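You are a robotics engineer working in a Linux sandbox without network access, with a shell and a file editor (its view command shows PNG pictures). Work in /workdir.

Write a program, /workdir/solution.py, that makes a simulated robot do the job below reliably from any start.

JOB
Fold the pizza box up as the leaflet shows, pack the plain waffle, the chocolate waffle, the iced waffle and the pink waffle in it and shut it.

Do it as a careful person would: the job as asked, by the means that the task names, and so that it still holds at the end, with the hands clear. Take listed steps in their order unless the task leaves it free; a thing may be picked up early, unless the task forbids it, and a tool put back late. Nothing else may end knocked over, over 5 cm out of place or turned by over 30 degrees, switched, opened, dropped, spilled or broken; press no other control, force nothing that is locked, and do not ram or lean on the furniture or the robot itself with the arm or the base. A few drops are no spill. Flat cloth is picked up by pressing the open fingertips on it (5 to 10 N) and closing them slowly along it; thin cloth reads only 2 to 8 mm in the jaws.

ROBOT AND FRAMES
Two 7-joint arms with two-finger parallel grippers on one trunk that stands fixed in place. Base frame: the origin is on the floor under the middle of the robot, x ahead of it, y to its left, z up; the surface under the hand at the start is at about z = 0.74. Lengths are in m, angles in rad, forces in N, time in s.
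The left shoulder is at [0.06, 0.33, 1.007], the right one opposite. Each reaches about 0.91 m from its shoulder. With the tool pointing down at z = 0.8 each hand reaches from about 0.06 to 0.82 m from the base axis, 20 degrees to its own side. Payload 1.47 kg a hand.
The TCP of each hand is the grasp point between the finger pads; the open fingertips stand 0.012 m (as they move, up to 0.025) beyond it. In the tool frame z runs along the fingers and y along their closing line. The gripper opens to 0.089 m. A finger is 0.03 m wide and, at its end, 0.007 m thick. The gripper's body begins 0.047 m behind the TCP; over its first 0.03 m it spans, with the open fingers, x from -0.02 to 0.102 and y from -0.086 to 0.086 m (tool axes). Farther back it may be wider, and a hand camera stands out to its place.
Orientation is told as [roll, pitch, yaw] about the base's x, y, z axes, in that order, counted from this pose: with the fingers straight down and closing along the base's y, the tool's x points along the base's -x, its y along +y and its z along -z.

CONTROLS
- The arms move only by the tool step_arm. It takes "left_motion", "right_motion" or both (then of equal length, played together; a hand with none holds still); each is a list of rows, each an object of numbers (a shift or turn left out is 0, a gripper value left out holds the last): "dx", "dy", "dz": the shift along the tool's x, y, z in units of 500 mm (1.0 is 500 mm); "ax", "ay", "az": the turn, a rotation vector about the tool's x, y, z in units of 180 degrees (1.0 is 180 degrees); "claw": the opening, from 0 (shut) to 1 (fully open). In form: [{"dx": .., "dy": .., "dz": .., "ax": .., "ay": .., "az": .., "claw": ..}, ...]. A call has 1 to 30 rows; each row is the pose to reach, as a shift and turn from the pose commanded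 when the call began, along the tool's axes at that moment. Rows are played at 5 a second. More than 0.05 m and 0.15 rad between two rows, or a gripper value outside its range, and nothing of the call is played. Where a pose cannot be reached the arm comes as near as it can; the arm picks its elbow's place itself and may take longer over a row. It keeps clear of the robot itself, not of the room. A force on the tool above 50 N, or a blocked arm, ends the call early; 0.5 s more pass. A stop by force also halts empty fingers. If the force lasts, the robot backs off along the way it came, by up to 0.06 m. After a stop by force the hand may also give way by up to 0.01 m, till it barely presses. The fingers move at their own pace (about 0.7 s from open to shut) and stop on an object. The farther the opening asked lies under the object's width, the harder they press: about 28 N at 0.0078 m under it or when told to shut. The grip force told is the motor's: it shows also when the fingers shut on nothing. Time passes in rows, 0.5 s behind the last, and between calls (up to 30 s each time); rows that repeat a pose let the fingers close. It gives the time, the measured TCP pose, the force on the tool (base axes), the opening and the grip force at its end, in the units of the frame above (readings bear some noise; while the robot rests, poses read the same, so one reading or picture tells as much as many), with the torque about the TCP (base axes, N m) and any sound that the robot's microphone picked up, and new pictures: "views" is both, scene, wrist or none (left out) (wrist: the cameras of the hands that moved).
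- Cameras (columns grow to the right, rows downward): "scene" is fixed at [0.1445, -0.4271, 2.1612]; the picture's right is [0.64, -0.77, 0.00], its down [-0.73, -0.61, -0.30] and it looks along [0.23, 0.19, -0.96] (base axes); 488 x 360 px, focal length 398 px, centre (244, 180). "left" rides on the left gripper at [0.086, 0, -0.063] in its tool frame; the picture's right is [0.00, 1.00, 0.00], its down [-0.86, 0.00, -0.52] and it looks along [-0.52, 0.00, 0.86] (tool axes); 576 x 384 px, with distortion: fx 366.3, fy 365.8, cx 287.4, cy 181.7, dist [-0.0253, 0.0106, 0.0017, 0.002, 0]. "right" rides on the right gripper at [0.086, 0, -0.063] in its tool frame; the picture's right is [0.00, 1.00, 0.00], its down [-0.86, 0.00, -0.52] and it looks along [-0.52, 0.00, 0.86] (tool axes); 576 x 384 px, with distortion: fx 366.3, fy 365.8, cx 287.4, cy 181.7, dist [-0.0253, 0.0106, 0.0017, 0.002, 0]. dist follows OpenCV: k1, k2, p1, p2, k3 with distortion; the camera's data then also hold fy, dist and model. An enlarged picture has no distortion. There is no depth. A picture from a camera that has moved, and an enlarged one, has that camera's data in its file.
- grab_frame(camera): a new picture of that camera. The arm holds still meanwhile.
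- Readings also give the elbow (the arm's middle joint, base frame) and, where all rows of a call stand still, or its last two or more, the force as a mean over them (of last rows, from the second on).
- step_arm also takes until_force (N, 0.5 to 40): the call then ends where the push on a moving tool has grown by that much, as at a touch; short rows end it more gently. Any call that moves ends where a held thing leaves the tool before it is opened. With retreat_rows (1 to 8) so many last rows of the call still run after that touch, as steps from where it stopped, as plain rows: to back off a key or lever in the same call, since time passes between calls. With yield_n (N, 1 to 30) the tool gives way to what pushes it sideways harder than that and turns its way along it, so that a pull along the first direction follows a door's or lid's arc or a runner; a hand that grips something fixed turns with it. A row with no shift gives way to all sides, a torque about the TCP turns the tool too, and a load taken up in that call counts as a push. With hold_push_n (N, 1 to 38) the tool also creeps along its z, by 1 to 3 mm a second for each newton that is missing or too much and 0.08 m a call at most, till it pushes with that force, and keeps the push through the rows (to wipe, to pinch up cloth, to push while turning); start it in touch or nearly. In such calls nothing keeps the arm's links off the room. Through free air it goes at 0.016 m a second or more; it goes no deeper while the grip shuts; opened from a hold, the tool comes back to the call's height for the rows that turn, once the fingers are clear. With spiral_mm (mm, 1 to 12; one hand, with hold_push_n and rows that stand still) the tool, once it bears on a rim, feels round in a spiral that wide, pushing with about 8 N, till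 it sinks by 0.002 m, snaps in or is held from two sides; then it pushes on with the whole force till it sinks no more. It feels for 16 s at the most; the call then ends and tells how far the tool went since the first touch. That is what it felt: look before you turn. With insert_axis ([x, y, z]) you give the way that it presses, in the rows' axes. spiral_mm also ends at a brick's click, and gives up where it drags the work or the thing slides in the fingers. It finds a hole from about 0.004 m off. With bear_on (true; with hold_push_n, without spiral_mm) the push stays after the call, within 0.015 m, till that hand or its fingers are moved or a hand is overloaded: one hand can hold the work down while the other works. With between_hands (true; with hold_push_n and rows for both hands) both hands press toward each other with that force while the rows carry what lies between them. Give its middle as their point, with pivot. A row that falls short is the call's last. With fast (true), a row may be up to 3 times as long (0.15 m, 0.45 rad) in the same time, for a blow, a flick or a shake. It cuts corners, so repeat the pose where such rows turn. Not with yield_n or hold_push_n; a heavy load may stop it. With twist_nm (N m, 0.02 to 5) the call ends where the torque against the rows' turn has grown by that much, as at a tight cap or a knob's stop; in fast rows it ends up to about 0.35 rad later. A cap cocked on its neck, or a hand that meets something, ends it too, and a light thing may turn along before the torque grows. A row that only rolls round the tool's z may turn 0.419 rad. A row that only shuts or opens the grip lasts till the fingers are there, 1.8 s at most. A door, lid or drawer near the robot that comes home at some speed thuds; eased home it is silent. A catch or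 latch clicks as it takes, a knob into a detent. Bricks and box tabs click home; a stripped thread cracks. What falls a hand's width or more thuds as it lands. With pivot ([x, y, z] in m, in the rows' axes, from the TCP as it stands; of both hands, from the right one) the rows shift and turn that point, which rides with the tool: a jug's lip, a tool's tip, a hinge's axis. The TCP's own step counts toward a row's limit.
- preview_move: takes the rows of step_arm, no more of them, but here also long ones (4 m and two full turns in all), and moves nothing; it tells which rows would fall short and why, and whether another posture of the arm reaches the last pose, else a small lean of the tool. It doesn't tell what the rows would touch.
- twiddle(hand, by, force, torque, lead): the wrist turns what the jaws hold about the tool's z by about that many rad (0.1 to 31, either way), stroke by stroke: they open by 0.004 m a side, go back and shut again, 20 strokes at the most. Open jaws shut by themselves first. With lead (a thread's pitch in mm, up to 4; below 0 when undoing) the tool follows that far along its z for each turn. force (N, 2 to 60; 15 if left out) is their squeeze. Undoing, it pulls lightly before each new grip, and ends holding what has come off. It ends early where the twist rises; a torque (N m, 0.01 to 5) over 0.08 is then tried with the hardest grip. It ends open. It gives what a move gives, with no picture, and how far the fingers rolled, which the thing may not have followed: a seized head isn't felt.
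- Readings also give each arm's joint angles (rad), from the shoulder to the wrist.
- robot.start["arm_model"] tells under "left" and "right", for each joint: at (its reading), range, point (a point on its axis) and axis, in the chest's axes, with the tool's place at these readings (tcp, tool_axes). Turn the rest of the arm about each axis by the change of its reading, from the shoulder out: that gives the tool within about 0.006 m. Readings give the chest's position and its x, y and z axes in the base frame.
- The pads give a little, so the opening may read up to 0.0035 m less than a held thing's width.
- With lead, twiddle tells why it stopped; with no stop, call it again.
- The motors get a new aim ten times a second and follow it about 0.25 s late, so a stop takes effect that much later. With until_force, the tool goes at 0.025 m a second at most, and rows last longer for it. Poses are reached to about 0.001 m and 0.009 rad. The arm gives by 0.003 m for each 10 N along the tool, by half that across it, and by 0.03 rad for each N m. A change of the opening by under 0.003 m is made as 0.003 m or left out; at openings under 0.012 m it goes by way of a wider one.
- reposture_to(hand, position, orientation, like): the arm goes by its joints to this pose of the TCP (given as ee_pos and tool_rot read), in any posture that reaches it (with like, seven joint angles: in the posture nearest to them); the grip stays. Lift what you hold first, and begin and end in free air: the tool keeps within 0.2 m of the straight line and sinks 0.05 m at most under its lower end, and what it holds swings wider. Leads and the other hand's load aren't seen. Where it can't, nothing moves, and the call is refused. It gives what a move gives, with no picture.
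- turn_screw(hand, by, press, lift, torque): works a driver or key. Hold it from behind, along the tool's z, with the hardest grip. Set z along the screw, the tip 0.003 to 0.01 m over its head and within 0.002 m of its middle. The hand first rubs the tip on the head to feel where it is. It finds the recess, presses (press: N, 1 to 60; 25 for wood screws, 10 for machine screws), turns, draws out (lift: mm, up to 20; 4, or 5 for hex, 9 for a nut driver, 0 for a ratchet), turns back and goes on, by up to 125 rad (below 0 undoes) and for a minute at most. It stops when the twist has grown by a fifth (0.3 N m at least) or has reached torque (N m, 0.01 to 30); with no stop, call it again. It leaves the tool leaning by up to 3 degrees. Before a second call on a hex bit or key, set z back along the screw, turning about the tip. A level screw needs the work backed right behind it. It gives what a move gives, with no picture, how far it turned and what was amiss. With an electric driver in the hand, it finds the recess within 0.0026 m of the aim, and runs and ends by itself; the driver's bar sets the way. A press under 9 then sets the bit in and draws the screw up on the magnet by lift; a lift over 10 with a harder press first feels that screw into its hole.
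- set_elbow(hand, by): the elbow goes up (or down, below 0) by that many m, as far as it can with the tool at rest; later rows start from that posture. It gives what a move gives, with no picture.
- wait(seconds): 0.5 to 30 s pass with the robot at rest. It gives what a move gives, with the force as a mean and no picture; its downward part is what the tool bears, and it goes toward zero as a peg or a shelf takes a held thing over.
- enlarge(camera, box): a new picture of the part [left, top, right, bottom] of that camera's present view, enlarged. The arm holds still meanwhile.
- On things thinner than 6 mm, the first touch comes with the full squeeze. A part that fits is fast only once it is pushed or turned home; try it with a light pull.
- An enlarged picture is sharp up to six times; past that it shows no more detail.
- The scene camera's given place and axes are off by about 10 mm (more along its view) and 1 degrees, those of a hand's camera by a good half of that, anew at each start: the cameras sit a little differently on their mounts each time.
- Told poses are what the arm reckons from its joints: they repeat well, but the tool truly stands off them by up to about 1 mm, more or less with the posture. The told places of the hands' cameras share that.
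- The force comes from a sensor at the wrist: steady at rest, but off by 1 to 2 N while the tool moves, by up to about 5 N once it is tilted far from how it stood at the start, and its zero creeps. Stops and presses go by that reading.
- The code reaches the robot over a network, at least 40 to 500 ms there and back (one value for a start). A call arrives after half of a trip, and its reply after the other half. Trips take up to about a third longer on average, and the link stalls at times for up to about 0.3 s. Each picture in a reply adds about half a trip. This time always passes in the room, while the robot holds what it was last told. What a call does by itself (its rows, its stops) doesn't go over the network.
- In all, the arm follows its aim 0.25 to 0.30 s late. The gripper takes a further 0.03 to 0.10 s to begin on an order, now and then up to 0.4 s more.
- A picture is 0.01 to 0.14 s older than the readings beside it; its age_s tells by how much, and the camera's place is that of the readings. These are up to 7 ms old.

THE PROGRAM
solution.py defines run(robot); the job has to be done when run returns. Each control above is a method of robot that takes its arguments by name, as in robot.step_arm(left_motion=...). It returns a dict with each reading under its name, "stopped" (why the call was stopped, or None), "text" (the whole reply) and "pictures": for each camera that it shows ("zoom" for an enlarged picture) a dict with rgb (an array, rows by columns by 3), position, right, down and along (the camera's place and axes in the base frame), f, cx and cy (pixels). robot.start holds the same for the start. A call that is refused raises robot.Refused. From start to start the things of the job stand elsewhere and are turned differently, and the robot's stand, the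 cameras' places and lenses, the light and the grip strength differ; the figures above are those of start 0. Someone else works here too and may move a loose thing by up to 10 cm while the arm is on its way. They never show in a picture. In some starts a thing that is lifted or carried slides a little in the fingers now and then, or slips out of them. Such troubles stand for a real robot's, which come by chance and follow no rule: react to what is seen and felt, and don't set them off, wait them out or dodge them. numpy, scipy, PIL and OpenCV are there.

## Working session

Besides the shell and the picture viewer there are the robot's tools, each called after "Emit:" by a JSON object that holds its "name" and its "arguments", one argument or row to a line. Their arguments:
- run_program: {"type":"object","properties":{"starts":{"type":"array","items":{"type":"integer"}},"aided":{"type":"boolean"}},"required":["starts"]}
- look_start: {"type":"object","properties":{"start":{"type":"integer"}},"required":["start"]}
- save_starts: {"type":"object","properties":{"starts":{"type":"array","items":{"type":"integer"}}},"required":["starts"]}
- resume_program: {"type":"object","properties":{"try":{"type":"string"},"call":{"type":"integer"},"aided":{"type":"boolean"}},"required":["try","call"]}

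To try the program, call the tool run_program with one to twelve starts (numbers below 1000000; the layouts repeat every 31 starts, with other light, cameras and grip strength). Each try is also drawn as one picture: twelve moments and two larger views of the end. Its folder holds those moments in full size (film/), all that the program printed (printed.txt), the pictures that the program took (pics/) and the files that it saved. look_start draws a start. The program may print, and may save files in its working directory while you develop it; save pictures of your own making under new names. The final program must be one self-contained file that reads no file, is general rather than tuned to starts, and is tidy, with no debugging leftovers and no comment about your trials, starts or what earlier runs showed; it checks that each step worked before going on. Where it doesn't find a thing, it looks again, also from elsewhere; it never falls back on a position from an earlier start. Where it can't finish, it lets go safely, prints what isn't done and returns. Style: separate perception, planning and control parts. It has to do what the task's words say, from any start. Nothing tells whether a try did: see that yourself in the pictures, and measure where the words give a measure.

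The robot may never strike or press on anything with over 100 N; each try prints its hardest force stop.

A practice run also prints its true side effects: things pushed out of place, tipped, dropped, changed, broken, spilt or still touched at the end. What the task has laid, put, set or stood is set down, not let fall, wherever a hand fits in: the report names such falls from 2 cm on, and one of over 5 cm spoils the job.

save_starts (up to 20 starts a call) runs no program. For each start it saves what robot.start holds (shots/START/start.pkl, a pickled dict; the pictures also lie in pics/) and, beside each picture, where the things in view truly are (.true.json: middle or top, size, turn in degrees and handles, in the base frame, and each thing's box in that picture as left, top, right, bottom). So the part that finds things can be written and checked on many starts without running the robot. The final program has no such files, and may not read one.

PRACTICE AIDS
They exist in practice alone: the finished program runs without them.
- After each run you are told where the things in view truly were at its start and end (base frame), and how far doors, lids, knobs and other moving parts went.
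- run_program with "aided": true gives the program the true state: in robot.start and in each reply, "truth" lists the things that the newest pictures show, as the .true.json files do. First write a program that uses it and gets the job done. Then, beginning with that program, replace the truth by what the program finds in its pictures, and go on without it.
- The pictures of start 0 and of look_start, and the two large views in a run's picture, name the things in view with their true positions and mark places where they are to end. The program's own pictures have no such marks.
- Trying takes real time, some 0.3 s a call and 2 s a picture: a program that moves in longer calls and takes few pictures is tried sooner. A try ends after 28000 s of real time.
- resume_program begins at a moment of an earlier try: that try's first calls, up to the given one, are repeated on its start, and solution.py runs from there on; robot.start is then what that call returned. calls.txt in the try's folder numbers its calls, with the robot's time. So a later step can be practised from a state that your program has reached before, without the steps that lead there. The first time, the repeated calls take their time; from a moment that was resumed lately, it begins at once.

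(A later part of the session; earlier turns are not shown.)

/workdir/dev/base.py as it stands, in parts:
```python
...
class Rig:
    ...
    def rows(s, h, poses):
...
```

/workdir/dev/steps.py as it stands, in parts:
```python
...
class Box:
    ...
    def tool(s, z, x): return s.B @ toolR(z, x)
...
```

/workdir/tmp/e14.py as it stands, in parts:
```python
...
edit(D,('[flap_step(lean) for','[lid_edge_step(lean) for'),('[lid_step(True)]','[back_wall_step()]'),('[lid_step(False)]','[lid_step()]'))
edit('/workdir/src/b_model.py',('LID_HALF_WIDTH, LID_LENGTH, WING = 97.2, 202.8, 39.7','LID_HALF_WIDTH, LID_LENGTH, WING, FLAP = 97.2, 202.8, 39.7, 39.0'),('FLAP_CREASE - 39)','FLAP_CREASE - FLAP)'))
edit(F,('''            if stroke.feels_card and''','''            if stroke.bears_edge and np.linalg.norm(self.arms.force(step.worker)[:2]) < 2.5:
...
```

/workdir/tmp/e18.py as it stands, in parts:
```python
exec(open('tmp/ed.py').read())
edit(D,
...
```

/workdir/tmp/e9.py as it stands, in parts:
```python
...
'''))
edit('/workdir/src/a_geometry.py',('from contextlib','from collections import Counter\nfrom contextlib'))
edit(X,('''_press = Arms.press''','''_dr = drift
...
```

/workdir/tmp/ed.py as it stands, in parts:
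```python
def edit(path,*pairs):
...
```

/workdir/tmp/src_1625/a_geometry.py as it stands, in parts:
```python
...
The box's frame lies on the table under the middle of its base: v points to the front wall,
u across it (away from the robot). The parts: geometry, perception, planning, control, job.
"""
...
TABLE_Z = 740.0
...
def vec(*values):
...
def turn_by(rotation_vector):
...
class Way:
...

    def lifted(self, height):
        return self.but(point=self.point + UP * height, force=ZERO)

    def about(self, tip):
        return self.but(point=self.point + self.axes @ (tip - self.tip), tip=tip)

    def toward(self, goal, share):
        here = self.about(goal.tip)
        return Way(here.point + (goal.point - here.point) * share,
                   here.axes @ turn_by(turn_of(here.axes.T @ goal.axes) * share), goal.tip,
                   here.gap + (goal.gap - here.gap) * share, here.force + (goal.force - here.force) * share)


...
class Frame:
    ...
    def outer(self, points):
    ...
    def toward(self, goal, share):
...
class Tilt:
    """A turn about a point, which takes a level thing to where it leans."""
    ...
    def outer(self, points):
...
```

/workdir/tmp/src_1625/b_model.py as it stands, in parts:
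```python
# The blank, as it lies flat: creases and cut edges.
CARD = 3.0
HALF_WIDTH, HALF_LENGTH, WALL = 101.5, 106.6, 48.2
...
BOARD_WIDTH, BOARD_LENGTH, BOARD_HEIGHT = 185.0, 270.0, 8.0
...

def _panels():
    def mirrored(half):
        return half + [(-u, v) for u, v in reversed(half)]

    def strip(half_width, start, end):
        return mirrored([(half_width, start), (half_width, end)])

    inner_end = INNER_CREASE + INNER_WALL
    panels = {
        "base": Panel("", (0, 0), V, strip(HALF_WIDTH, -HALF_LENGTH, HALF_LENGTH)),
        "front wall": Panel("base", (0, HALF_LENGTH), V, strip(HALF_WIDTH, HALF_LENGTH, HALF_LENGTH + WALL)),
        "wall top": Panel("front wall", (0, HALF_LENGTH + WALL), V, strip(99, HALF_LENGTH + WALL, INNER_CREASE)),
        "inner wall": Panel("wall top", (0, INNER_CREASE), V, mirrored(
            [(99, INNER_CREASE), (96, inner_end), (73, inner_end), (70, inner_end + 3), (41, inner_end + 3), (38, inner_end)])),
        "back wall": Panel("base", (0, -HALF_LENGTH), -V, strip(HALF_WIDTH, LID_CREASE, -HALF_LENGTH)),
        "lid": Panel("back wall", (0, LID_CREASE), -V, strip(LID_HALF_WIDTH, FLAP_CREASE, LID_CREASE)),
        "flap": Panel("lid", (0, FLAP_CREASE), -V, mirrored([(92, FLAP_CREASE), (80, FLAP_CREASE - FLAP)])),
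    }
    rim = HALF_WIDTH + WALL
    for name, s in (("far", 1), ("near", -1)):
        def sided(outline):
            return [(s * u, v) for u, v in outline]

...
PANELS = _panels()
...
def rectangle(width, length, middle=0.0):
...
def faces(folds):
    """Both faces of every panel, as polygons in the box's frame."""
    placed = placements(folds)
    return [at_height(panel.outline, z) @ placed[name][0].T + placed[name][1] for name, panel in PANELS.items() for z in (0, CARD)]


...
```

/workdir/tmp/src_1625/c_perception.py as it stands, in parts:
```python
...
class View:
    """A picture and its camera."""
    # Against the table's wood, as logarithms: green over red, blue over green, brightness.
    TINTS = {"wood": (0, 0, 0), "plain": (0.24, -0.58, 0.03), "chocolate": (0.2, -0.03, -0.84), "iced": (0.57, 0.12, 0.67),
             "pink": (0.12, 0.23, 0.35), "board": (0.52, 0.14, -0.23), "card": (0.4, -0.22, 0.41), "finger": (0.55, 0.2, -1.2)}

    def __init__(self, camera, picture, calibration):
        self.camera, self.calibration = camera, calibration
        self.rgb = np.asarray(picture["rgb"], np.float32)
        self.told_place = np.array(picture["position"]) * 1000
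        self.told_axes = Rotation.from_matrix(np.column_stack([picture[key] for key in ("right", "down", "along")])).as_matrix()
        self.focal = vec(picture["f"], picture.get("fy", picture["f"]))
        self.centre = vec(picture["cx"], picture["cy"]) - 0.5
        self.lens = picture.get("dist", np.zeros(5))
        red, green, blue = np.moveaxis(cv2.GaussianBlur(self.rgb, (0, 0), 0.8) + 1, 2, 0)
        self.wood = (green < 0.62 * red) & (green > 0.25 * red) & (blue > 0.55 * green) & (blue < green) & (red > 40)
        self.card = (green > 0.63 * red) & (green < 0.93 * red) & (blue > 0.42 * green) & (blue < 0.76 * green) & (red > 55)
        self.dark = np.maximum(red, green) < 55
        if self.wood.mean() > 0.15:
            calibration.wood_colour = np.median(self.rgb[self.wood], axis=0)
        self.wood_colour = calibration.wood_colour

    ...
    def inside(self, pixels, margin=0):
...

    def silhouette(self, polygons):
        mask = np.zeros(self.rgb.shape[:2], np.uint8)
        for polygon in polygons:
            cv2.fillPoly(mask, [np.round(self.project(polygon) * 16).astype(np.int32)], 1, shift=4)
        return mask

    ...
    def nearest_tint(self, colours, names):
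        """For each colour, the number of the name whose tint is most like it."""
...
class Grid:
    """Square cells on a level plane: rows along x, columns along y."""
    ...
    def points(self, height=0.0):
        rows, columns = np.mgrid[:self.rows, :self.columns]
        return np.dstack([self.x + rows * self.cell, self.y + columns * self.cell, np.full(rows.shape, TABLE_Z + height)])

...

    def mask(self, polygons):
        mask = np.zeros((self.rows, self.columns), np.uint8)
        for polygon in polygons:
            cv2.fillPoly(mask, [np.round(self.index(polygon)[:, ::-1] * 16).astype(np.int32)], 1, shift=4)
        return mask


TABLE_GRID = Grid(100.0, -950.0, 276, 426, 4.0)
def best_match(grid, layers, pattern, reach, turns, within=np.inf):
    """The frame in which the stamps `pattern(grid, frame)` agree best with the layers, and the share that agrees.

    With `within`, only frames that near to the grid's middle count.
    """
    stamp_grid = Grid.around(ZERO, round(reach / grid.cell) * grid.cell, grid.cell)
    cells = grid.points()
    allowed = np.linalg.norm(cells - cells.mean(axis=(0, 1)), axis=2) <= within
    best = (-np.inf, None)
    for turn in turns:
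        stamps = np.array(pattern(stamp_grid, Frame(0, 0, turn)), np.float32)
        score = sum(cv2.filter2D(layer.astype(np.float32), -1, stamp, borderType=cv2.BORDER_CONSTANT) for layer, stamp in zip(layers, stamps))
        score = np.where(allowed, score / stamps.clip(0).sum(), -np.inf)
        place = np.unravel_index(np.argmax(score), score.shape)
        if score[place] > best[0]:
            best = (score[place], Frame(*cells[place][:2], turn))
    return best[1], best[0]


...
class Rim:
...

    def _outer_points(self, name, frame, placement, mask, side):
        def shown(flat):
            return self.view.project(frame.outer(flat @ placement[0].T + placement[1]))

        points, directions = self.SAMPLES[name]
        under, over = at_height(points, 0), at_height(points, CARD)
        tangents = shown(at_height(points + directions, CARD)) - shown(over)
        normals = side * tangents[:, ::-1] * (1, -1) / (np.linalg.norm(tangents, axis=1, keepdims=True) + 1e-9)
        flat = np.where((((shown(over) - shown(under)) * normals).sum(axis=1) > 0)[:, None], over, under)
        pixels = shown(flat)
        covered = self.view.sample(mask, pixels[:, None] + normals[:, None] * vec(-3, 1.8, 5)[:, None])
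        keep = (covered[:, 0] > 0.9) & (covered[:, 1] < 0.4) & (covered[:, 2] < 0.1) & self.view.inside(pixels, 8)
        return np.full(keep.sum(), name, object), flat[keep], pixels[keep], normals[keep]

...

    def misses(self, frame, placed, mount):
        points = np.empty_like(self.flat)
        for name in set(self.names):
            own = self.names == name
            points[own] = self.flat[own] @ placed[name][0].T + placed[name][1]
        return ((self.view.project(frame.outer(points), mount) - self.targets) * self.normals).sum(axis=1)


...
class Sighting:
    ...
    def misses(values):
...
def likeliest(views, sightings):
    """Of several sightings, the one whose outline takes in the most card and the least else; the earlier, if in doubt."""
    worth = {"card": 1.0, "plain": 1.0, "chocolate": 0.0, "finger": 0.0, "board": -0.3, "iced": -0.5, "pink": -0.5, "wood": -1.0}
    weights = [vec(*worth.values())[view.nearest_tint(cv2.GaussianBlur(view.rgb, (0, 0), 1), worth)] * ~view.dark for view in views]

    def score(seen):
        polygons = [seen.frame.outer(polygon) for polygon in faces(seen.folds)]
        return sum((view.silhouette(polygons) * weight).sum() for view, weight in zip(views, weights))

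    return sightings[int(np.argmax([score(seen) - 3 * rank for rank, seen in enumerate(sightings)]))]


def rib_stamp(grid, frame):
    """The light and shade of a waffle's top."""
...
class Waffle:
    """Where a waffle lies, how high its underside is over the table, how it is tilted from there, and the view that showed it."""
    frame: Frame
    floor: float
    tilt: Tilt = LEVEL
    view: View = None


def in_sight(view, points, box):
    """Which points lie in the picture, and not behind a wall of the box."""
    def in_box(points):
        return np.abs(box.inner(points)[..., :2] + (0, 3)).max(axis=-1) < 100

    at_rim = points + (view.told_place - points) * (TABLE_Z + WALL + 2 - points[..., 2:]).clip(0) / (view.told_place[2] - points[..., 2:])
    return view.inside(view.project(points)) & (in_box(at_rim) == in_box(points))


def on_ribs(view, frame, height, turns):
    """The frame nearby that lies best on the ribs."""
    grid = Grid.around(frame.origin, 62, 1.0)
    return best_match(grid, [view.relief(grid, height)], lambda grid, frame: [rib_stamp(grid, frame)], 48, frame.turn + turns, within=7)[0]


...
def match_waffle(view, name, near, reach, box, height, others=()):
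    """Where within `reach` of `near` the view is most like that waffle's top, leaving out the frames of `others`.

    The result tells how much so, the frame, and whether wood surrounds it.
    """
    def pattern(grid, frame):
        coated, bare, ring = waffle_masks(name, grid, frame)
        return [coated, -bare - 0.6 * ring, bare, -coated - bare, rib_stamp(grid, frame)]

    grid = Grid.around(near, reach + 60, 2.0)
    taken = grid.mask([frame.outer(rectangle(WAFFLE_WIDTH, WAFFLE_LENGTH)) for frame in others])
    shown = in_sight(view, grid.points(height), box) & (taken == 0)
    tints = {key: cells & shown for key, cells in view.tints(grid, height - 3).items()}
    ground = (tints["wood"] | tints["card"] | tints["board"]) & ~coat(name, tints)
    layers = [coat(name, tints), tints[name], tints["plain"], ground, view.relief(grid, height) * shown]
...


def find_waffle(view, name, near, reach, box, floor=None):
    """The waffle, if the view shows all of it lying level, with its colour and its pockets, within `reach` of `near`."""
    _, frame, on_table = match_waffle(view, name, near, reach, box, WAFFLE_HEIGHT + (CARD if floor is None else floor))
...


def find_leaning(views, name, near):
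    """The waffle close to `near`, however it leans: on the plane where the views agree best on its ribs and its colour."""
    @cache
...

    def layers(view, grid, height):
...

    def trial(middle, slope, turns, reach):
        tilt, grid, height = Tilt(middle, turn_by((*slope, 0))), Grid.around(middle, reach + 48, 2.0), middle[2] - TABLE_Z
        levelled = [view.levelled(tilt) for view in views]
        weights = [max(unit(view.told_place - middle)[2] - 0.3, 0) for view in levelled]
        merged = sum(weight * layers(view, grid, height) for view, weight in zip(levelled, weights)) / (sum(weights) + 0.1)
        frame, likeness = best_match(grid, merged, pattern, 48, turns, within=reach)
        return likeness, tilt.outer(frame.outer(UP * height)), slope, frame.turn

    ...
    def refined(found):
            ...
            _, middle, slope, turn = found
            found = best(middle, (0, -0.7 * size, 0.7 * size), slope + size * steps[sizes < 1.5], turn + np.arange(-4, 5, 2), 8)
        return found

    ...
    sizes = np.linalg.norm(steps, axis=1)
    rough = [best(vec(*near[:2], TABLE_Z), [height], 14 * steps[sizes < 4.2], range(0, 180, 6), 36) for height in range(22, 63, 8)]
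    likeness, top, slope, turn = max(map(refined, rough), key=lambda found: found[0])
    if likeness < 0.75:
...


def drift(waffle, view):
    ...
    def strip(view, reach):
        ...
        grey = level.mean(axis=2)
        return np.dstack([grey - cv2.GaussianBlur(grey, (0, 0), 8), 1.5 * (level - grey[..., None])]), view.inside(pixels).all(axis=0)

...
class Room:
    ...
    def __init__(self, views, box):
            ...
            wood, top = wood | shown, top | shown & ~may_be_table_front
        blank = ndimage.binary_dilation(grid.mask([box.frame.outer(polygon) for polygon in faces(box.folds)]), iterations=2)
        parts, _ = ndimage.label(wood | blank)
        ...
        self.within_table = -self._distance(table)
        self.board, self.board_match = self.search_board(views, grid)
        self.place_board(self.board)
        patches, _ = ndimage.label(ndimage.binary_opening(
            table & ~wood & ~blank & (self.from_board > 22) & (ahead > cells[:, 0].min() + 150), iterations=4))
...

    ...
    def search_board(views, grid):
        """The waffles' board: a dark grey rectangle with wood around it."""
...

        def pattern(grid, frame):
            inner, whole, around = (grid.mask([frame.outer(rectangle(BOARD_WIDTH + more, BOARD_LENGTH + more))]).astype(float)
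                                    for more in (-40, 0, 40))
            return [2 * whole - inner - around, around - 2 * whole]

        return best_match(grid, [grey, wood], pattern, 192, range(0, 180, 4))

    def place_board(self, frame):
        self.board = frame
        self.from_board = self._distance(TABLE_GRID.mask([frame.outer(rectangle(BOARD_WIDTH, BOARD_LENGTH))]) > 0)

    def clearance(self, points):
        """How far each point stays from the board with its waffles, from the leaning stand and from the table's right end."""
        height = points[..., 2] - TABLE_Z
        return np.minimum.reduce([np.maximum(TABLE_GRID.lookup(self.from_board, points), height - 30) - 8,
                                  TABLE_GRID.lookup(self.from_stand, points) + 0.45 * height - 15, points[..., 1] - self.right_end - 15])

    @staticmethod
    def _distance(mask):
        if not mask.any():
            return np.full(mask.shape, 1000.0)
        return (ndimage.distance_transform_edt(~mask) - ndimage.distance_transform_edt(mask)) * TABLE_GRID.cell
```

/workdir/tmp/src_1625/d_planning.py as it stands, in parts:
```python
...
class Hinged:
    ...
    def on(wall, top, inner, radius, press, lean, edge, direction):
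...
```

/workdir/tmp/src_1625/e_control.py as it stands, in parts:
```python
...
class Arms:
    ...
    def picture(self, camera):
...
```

```bash
cd /workdir; cat > tmp/tidy1.py <<'E'
exec(open('tmp/ed.py').read())
A,B='/workdir/src/a_geometry.py','/workdir/src/b_model.py'
edit(A,('''The parts: geometry, perception, planning, control, job.''','''The parts: geometry, model, perception, planning, control, job.'''),
('''    def toward(self, goal, share):
        here =''','''    def toward(self, goal, share):
        """The way that lies that share of the distance to the goal."""
        here ='''),
('''    def lifted(self, height):
''','''    def lifted(self, height):
        """The same way, higher up and bearing nothing."""
'''),
('''    def about(self, tip):
''','''    def about(self, tip):
        """The same pose, told for another point of the tool."""
'''))
edit(B,('''# The blank, as it lies flat''','''# =========================================================================== model

# The blank, as it lies flat'''),
('''def _panels():
''','''def _panels():
    """All panels of the blank by name, each after the one that it hangs on."""
'''),
('''(70, inner_end + 3), (41, inner_end + 3), (38, inner_end)])),''','''(70, inner_end + 3), (41, inner_end + 3),
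             (38, inner_end)])),'''),
('''placed[name][1] for name, panel in PANELS.items() for z in (0, CARD)]''','''placed[name][1]
            for name, panel in PANELS.items() for z in (0, CARD)]'''))
edit(C,
('''"chocolate": (0.2, -0.03, -0.84), "iced": (0.57, 0.12, 0.67),
             "pink": (0.12, 0.23, 0.35), "board": (0.52, 0.14, -0.23), "card": (0.4, -0.22, 0.41), "finger": (0.55, 0.2, -1.2)}''',
'''"chocolate": (0.2, -0.03, -0.84),
             "iced": (0.57, 0.12, 0.67), "pink": (0.12, 0.23, 0.35), "board": (0.52, 0.14, -0.23),
             "card": (0.4, -0.22, 0.41), "finger": (0.55, 0.2, -1.2)}'''),
('''        self.told_axes = Rotation.from_matrix(np.column_stack([picture[key] for key in ("right", "down", "along")])).as_matrix()''',
'''        axes = np.column_stack([picture[key] for key in ("right", "down", "along")])
        self.told_axes = Rotation.from_matrix(axes).as_matrix()'''),
('''(green < 0.93 * red) & (blue > 0.42 * green) & (blue < 0.76 * green) & (red > 55)''','''(green < 0.93 * red) & (blue > 0.42 * green) & (blue < 0.76 * green)
                     & (red > 55))'''),
('self.card = (green > 0.63','self.card = ((green > 0.63'),
('''    def silhouette(self, polygons):
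''','''    def silhouette(self, polygons):
        """The pixels that the polygons cover."""
'''),
('''        return np.dstack([self.x + rows * self.cell, self.y + columns * self.cell, np.full(rows.shape, TABLE_Z + height)])''',
'''        heights = np.full(rows.shape, TABLE_Z + height)
        return np.dstack([self.x + rows * self.cell, self.y + columns * self.cell, heights])'''),
('''    def mask(self, polygons):
''','''    def mask(self, polygons):
        """The cells that the polygons cover, seen from above."""
'''),
('''borderType=cv2.BORDER_CONSTANT) for layer, stamp in zip(layers, stamps))''','''borderType=cv2.BORDER_CONSTANT)
                    for layer, stamp in zip(layers, stamps))'''),
('''    def _outer_points(self, name, frame, placement, mask, side):
''','''    def _outer_points(self, name, frame, placement, mask, side):
        """The points of a panel's outline that have nothing of the box beside them, with their pixels and normals."""
'''),
('''    def misses(self, frame, placed, mount):
''','''    def misses(self, frame, placed, mount):
        """By how many pixels each point misses its edge, for a box that stands and is folded so."""
'''),
('''    """Of several sightings, the one whose outline takes in the most card and the least else; the earlier, if in doubt."""
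    worth = {"card": 1.0, "plain": 1.0, "chocolate": 0.0, "finger": 0.0, "board": -0.3, "iced": -0.5, "pink": -0.5, "wood": -1.0}
    weights = [vec(*worth.values())[view.nearest_tint(cv2.GaussianBlur(view.rgb, (0, 0), 1), worth)] * ~view.dark for view in views]''',
'''    """The sighting whose outline takes in the most card and the least else; the earlier one, if in doubt."""
    worth = {"card": 1.0, "plain": 1.0, "chocolate": 0.0, "finger": 0.0, "board": -0.3, "iced": -0.5, "pink": -0.5,
             "wood": -1.0}
    weights = [vec(*worth.values())[view.nearest_tint(cv2.GaussianBlur(view.rgb, (0, 0), 1), worth)] * ~view.dark
               for view in views]'''),
('''    """Where a waffle lies, how high its underside is over the table, how it is tilted from there, and the view that showed it."""''',
'''    """Where a waffle lies, how high over the table, how it is tilted from there, and the view that showed it."""'''),
('''    at_rim = points + (view.told_place - points) * (TABLE_Z + WALL + 2 - points[..., 2:]).clip(0) / (view.told_place[2] - points[..., 2:])''',
'''    eye, heights = view.told_place, points[..., 2:]
    at_rim = points + (eye - points) * (TABLE_Z + WALL + 2 - heights).clip(0) / (eye[2] - heights)'''),
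('''[rib_stamp(grid, frame)], 48, frame.turn + turns, within=7)[0]''','''[rib_stamp(grid, frame)],
                      48, frame.turn + turns, within=7)[0]'''),
('''    """The waffle, if the view shows all of it lying level, with its colour and its pockets, within `reach` of `near`."""''',
'''    """The waffle, if the view shows all of it lying level within `reach` of `near`, with its colour and pockets."""'''),
('''    """The waffle close to `near`, however it leans: on the plane where the views agree best on its ribs and its colour."""''',
'''    """The waffle close to `near`, however it leans: on the plane where the views agree best on its ribs and colour."""'''),
('''        tilt, grid, height = Tilt(middle, turn_by((*slope, 0))), Grid.around(middle, reach + 48, 2.0), middle[2] - TABLE_Z''',
'''        tilt, height = Tilt(middle, turn_by((*slope, 0))), middle[2] - TABLE_Z
        grid = Grid.around(middle, reach + 48, 2.0)'''),
('''        merged = sum(weight * layers(view, grid, height) for view, weight in zip(levelled, weights)) / (sum(weights) + 0.1)
        frame, likeness = best_match(grid, merged, pattern''','''        merged = sum(weight * layers(view, grid, height) for view, weight in zip(levelled, weights))
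        frame, likeness = best_match(grid, merged / (sum(weights) + 0.1), pattern'''),
('''slope + size * steps[sizes < 1.5], turn + np.arange(-4, 5, 2), 8)''','''slope + size * steps[sizes < 1.5],
                         turn + np.arange(-4, 5, 2), 8)'''),
('''range(0, 180, 6), 36) for height in range(22, 63, 8)]''','''range(0, 180, 6), 36)
             for height in range(22, 63, 8)]'''),
('''        return np.dstack([grey - cv2.GaussianBlur(grey, (0, 0), 8), 1.5 * (level - grey[..., None])]), view.inside(pixels).all(axis=0)''',
'''        shade_and_colour = np.dstack([grey - cv2.GaussianBlur(grey, (0, 0), 8), 1.5 * (level - grey[..., None])])
        return shade_and_colour, view.inside(pixels).all(axis=0)'''),
('''        blank = ndimage.binary_dilation(grid.mask([box.frame.outer(polygon) for polygon in faces(box.folds)]), iterations=2)''',
'''        blank = grid.mask([box.frame.outer(polygon) for polygon in faces(box.folds)])
        blank = ndimage.binary_dilation(blank, iterations=2)'''),
('''            inner, whole, around = (grid.mask([frame.outer(rectangle(BOARD_WIDTH + more, BOARD_LENGTH + more))]).astype(float)
                                    for more in (-40, 0, 40))''','''            outlines = (rectangle(BOARD_WIDTH + more, BOARD_LENGTH + more) for more in (-40, 0, 40))
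            inner, whole, around = (grid.mask([frame.outer(outline)]).astype(float) for outline in outlines)'''),
('''        """How far each point stays from the board with its waffles, from the leaning stand and from the table's right end."""''',
'''        """How far each point stays from the board with its waffles, the leaning stand and the table's right end."""'''),
('''0.45 * height - 15, points[..., 1] - self.right_end - 15])''','''0.45 * height - 15,
                                  points[..., 1] - self.right_end - 15])'''),
('''        self.board, self.board_match = self.search_board(views, grid)
        self.place_board(self.board)
''','''        self.board = self.search_board(views, grid)
        self.from_board = self._distance(grid.mask([self.board.outer(rectangle(BOARD_WIDTH, BOARD_LENGTH))]) > 0)
'''),
('''192, range(0, 180, 4))

    def place_board(self, frame):
        self.board = frame
        self.from_board = self._distance(TABLE_GRID.mask([frame.outer(rectangle(BOARD_WIDTH, BOARD_LENGTH))]) > 0)
''','''192, range(0, 180, 4))[0]
'''),
('''    def _distance(mask):
''','''    def _distance(mask):
        """The distance of each cell from the mask, negative within it."""
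'''),
('''    """Where within `reach` of `near` the view is most like that waffle's top, leaving out the frames of `others`.''','''    """Where within `reach` of `near` the view is most like that waffle's top, leaving out the frames of `others`.'''))
E
python3 tmp/tidy1.py; grep -n "place_board\|board_match" src/*.py; for f in src/[a-f]_*.py; do echo "== $f"; awk 'length>120{print NR": "$0}' $f; done
```

```text
== src/a_geometry.py
== src/b_model.py
== src/c_perception.py
== src/d_planning.py
26:     clouds = [np.stack(np.meshgrid(*[np.linspace(a, b, int(np.ceil((b - a) / spacing)) + 1) for a, b in zip(low, high)]), -1).reshape(-1, 3)
54:     """The hand's camera above `target`, or as nearly above it as the arm is at ease, rolled toward its own side if need be."""
66:     """The tool's lean as a rotation vector in the upright tool's axes, and how far its camera is turned from pointing away from the shoulder."""
88:     count = int(max(abs(last_roll - first_roll) / 40, np.linalg.norm(last_lean - first_lean) / 15, np.linalg.norm(end.point - start.point) / 130)) + 1
92:         camera_side = vec(*heading(angle_of(way.point - SHOULDER[hand]) + first_roll + (last_roll - first_roll) * share), 0)
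101:     At its end the finger may tell by feel where a cut edge is, may have to bear that edge, the jaws may have to hold the card,
119:     A step that latches is done only when so many `clicks` have been heard; one that `settles` may be done though broken off.
170:         return [self.arc(angle, self.width, 1.2, press, bending * min(angle / 18, 1)) for angle in (4, 10, 18, 27, 36, top)]
177:         return self.arc(angle, radius, CARD / 2, 0, load * np.interp(angle, (135, 140, 146, 155), (200, 400, 800, 1100)) / radius)
184:             ways.append(self.way(self.width * cos + 1.5 * sin, self.width * (sin - 0.3), 0.8 * self.YIELD_MOMENT / self.width))
185:         return ways + [self.on_face(angle, 1) for angle in (90, 105, 120, 135, 140, 146, 155, top) if 90 <= angle <= top]
205:     strokes = tipping_up(lifted, press) + [right_stroke([swept.way(swept.width + 6, 3)], 30), right_stroke(swept.sweep(top), 6),
207:     return Step(name, "right", grip, strokes, {name: rest}, grip.point[1], BRACING_REACH if lifted.outward[0] < 0 else np.inf)
222:     return raise_panel(which + " wing", pin("left", min(s * 25, 0), -220, 27, lean), Hinged((s * LID_HALF_WIDTH, -250), s * U, WING, U),
236:     While a front ear passes its tab slot, the finger rubs upward and toward the crease, so that the ear can't dip into it.
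258:     strokes = [stroke([start.lifted(50), start], 30), stroke([pushing(angle) for angle in (*range(-45, 91, 15), 105, 126, 147, 168, 168)], 8),
263:         strokes += [stroke([beside.lifted(40), beside], 30), stroke([nudge, nudge], 6), stroke([beside, beside.lifted(40)], 30)]
264:     return Step(f"{which} {end} ear", worker, grip, strokes, {f"{which} {end} ear": 90}, 30 if t > 0 else 15, snags=True)
270:     return vec(HALF_LENGTH, CARD / 2) + WALL * heading(wall) + WALL_TOP * heading(wall + top) + radius * heading(angle) + aside * heading(angle - 90)
285:         return finger(front_point(0, top, angle - top, INNER_WALL, 1.2), 1, 18 * heading(angle) + 6.6 * min(angle / 30, 1) * heading(angle - 90))
304:         stroke([finger((edge - 4, 7), 1, lean=8), under(4, 4, 26), under(8, 5, 31), under(18, 7, 36), under(30, 7, 38)], 5),
305:         stroke([on(48, 8, 38, 36, 2.5, 25, 1, 10), on(70, 8, 38, 36, 2.5, 25, 1, 20), on(91, 9, 38, 36, 3.5, 25, 1, 30)], 7),
309:         stroke([on(91, 95, 40, 13, 11, 8, -1, 100), on(91, 98, 50, 22, 9, 2, -1, 118), on(91, 98, 58, 32, 6, -3, -1, 135),
313:         stroke([finger((95, 5.5), -1, lean=-5), finger((90, 15), -1, lean=0), finger((90, 60), -1, lean=0), on_top(60)], 10),
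320:     place = vec(-HALF_LENGTH, CARD / 2) + WALL * heading(180 - wall) + radius * heading(180 - wall - lid) + aside * heading(270 - wall - lid)
327:     return Way(lid_point(wall, lid, LID_LENGTH, 0), axes, vec(0, 0, 34 + back), gap, vec(0, *(-pull * heading(180 - wall - lid))))
331:     """Takes the lid by its edge and stands the back wall up. Then lays the lid down for the wings, folding the flap on the way."""
343:         right_stroke([on_flap(wall, 0) for wall in (75, 60, 45, 30, 15)] + [on_flap(0, 0, lean=-5), on_flap(0, 0, lean=8)], 25),
375:         return Way(lid_point(90, 90 - ajar, radius, -20), tilted(21 - ajar, U), vec(0, -30, fingertip(60)), 60, vec(0, *(press * heading(ajar))))
381:         return Stroke({"left": ways, "right": [behind.but(force=-0.8 * way.force * (1, 1, 0)) for way in ways]}, step, **options)
387:                 Stroke({"right": [pusher(vec(0, v, z), -50) for v, z in ((-100, 100), (-135, 60), (-125, 35))] + [behind]}, 15),
400:         Stroke({"right": [pusher(lid_point(lid_rest - 6, 0, 182, 1.5), -45)] + [pusher(lid_point(wall, lid, 180, 1.5), -45) for wall, lid in (
423:     ways = [grasp(Waffle(slot, CARD), min(lean, 10) if i > 1 else lean, -1).shifted(-UP * TABLE_Z) for i, slot in enumerate(slots(turn))]
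440:     (89, 91, 88), (28, 0, 47), (88, 84, 75), (88, 84, 30), (86, 74, 47), (84, 60, 47), (80, 42, 47), (70, 20, 47), (50, 5, 47), (15, 0, 47))]
445: SHIFTING_HOLDS = [{"right": Way(vec(0, -10, CARD), leaning(lean, -U, U), vec(-np.sign(lean) * TIP_HALF_WIDTH, 0, fingertip(FULL_GAP)),
449: SIDE_HOLDS = {which + " side": [{"right": Way(vec(s * (HALF_WIDTH + 1), -25, 28), leaning(lean, -V, side * V), TIP_MIDDLE)}
465:         return spare_reach(hand, self.outer([way.tcp for way in ways]), np.array([way.axes[:, 2] for way in ways]) @ self.axes).min(axis=1)
469:     return np.concatenate([np.linspace(start, end, 8) for polygon in faces(folds)[::2] for start, end in zip(polygon, np.roll(polygon, 1, axis=0))])
485:         self.folds = list(itertools.accumulate((forms[0].result for forms in stages), lambda a, b: {**a, **b}, initial={}))
506:         costs = np.clip(15 - margins, 0, None) / 10 + 2 * np.clip(2 - margins, 0, None) + 0.3 * np.arange(len(margins))[:, None]
509:             reach = np.linalg.norm((stands.outer([step.grip.point])[:, 0] - SHOULDER[OTHER[step.worker]])[:, :2], axis=1)
536:             if all(path.spare_reach(hand, [way]).min() > 8 and all(abs(lean_and_roll(hand, frames[i].carry(way))[1]) < 125 for i in (0, -1))
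537:                    and self.room.clearance(path.outer(hand_points(way.but(gap=max(way.gap, 36)), 200))).min() > -8 for hand, way in hold.items()):
587:             (101.5, 0, (2, 107, 50)), (-101.5, 0, (2, 107, 50)), (0, 103, (102, 5, 51)), (0, -104, (102, 2, 50)), (0, -250, (102, 110, 150)))]
601:         room = min(self.headroom(points, name), (TABLE_GRID.lookup(self.room.from_stand, points) + 0.45 * (points[:, 2] - TABLE_Z)).min() - 10)
602:         return slant / 30 + max(0, roll - 90) / 30 + max(0, 15 - reach) / 10 + max(0, 2 - room) ** 2 if room > -2.5 else np.inf
606:         options = [(self.strain(name, self.waffles[name], lean, flip, endwise, self.APPROACH), lean, flip) for lean in leans for flip in (1, -1)]
613:         return sorted(frames, key=lambda frame: -min([frame.apart(other)[0] for other in others], default=0))[:len(names)]
616:         """The cost of packing these waffles and the carry for the first, with the free slots shared out best among them."""
623:                               + [(min(20 + min(put.values()), 100), None)], key=lambda option: option[0]) for goal, put in zip(goals, puts)])
624:         order = min(itertools.permutations(range(len(goals))), key=lambda order: sum(row[i][0] for row, i in zip(table, order)))
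628:         """A carry to a free spot on the table, from where the waffle can be taken in any way; None if it can't be got at."""
635:         spots = TABLE_GRID.points()[::6, ::6][np.minimum.reduce([room.within_table, room.from_board, room.from_stand])[::6, ::6] > 65]
638:             if not 300 < np.linalg.norm(outward[:2]) < 660 or self.headroom(spot[None], name) < 90 or np.abs(self.box.inner(spot)).max() < 110:
== src/e_control.py
46:         seeds = [vec(first, 0.2, third, 1.4, 0, 1.2, last) for last in (-2, 0, 2) for first, third in ((0.5, 0), (0, 0.6))]
48:         return min(found, key=lambda f: 1000 * f[1] + 0.3 * (abs(f[0][2]) + abs(f[0][4])) + 3 * max(0, abs(f[0][6]) - 2.5))[0]
96:         beyond = (self.measured(hand).about(way.tip).point - way.point) @ direction + self.TOOL_GIVE * felt - self.PAD_GIVE
111:         self.reading = self._listen(self.robot.reposture_to(hand=hand, position=(way.tcp / 1000).tolist(), orientation=orientation.tolist(),
152:         """Brings an arm with wound-up joints into an easy posture, high over the table; a low hand goes there only if it must."""
154:         if np.any(np.abs(self.joints(hand)[self.WINDING_JOINTS]) > (self.WOUND_UP if way.tcp[2] > TABLE_Z + self.HIGH else self.NEAR_STOPS)):
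186:         return int(np.ceil(max(np.linalg.norm(goal.tcp - here.tcp) / step, np.linalg.norm(goal.point - here.about(goal.tip).point) / step,
219:         values = np.r_[start_axes.T @ (tcp - start) / 500, turn_of(start_axes.T @ axes) / 180, np.clip(gap / FULL_GAP, 0, 1)]
== src/f_job.py
14:         self.start_views = [View(camera, picture, self.cameras[camera]) for camera, picture in robot.start["pictures"].items()]
121:         self.travel(**{hand: opened(paths[hand][0]).lifted(self.HOVER) if hand in paths else resting(hand) for hand in HANDS})
167:                 ways[OTHER[step.worker]] = [grip.but(force=stroke.pinning * grip.force - self.BRACE * push) for push in pushes]
188:         guesses = [{**done, name: angle} for angle in sorted(range(-45 if "ear" in name else 0, 136, 5), key=lambda angle: abs(angle - wanted))]
225:                     self.arms.move({hand: [way.lifted(0), opened.but(gap=way.gap), opened, opened, opened, opened.lifted(self.HOVER)]}, 15)
247:             self.travel(left=watching("left", point - outward * 30, outward, 330, aside * np.cross(UP, outward), FULL_GAP))
287:         seen = find_waffle(self.view("left").levelled(waffle.tilt), name, waffle.frame.origin, 30, self.box, waffle.floor)
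315:         self.arms.move({"left": [held.shifted(10 * upward), held.lifted(self.CARRY - min(waffle.floor, BOARD_HEIGHT))]}, 12)
325:         """Carries the waffle over its goal, which follows the box; gives that goal and the way that sets it down there."""
378:         """Packs the waffles that aren't packed yet, in their order; while `unsure` where they lie, it studies that first."""
```

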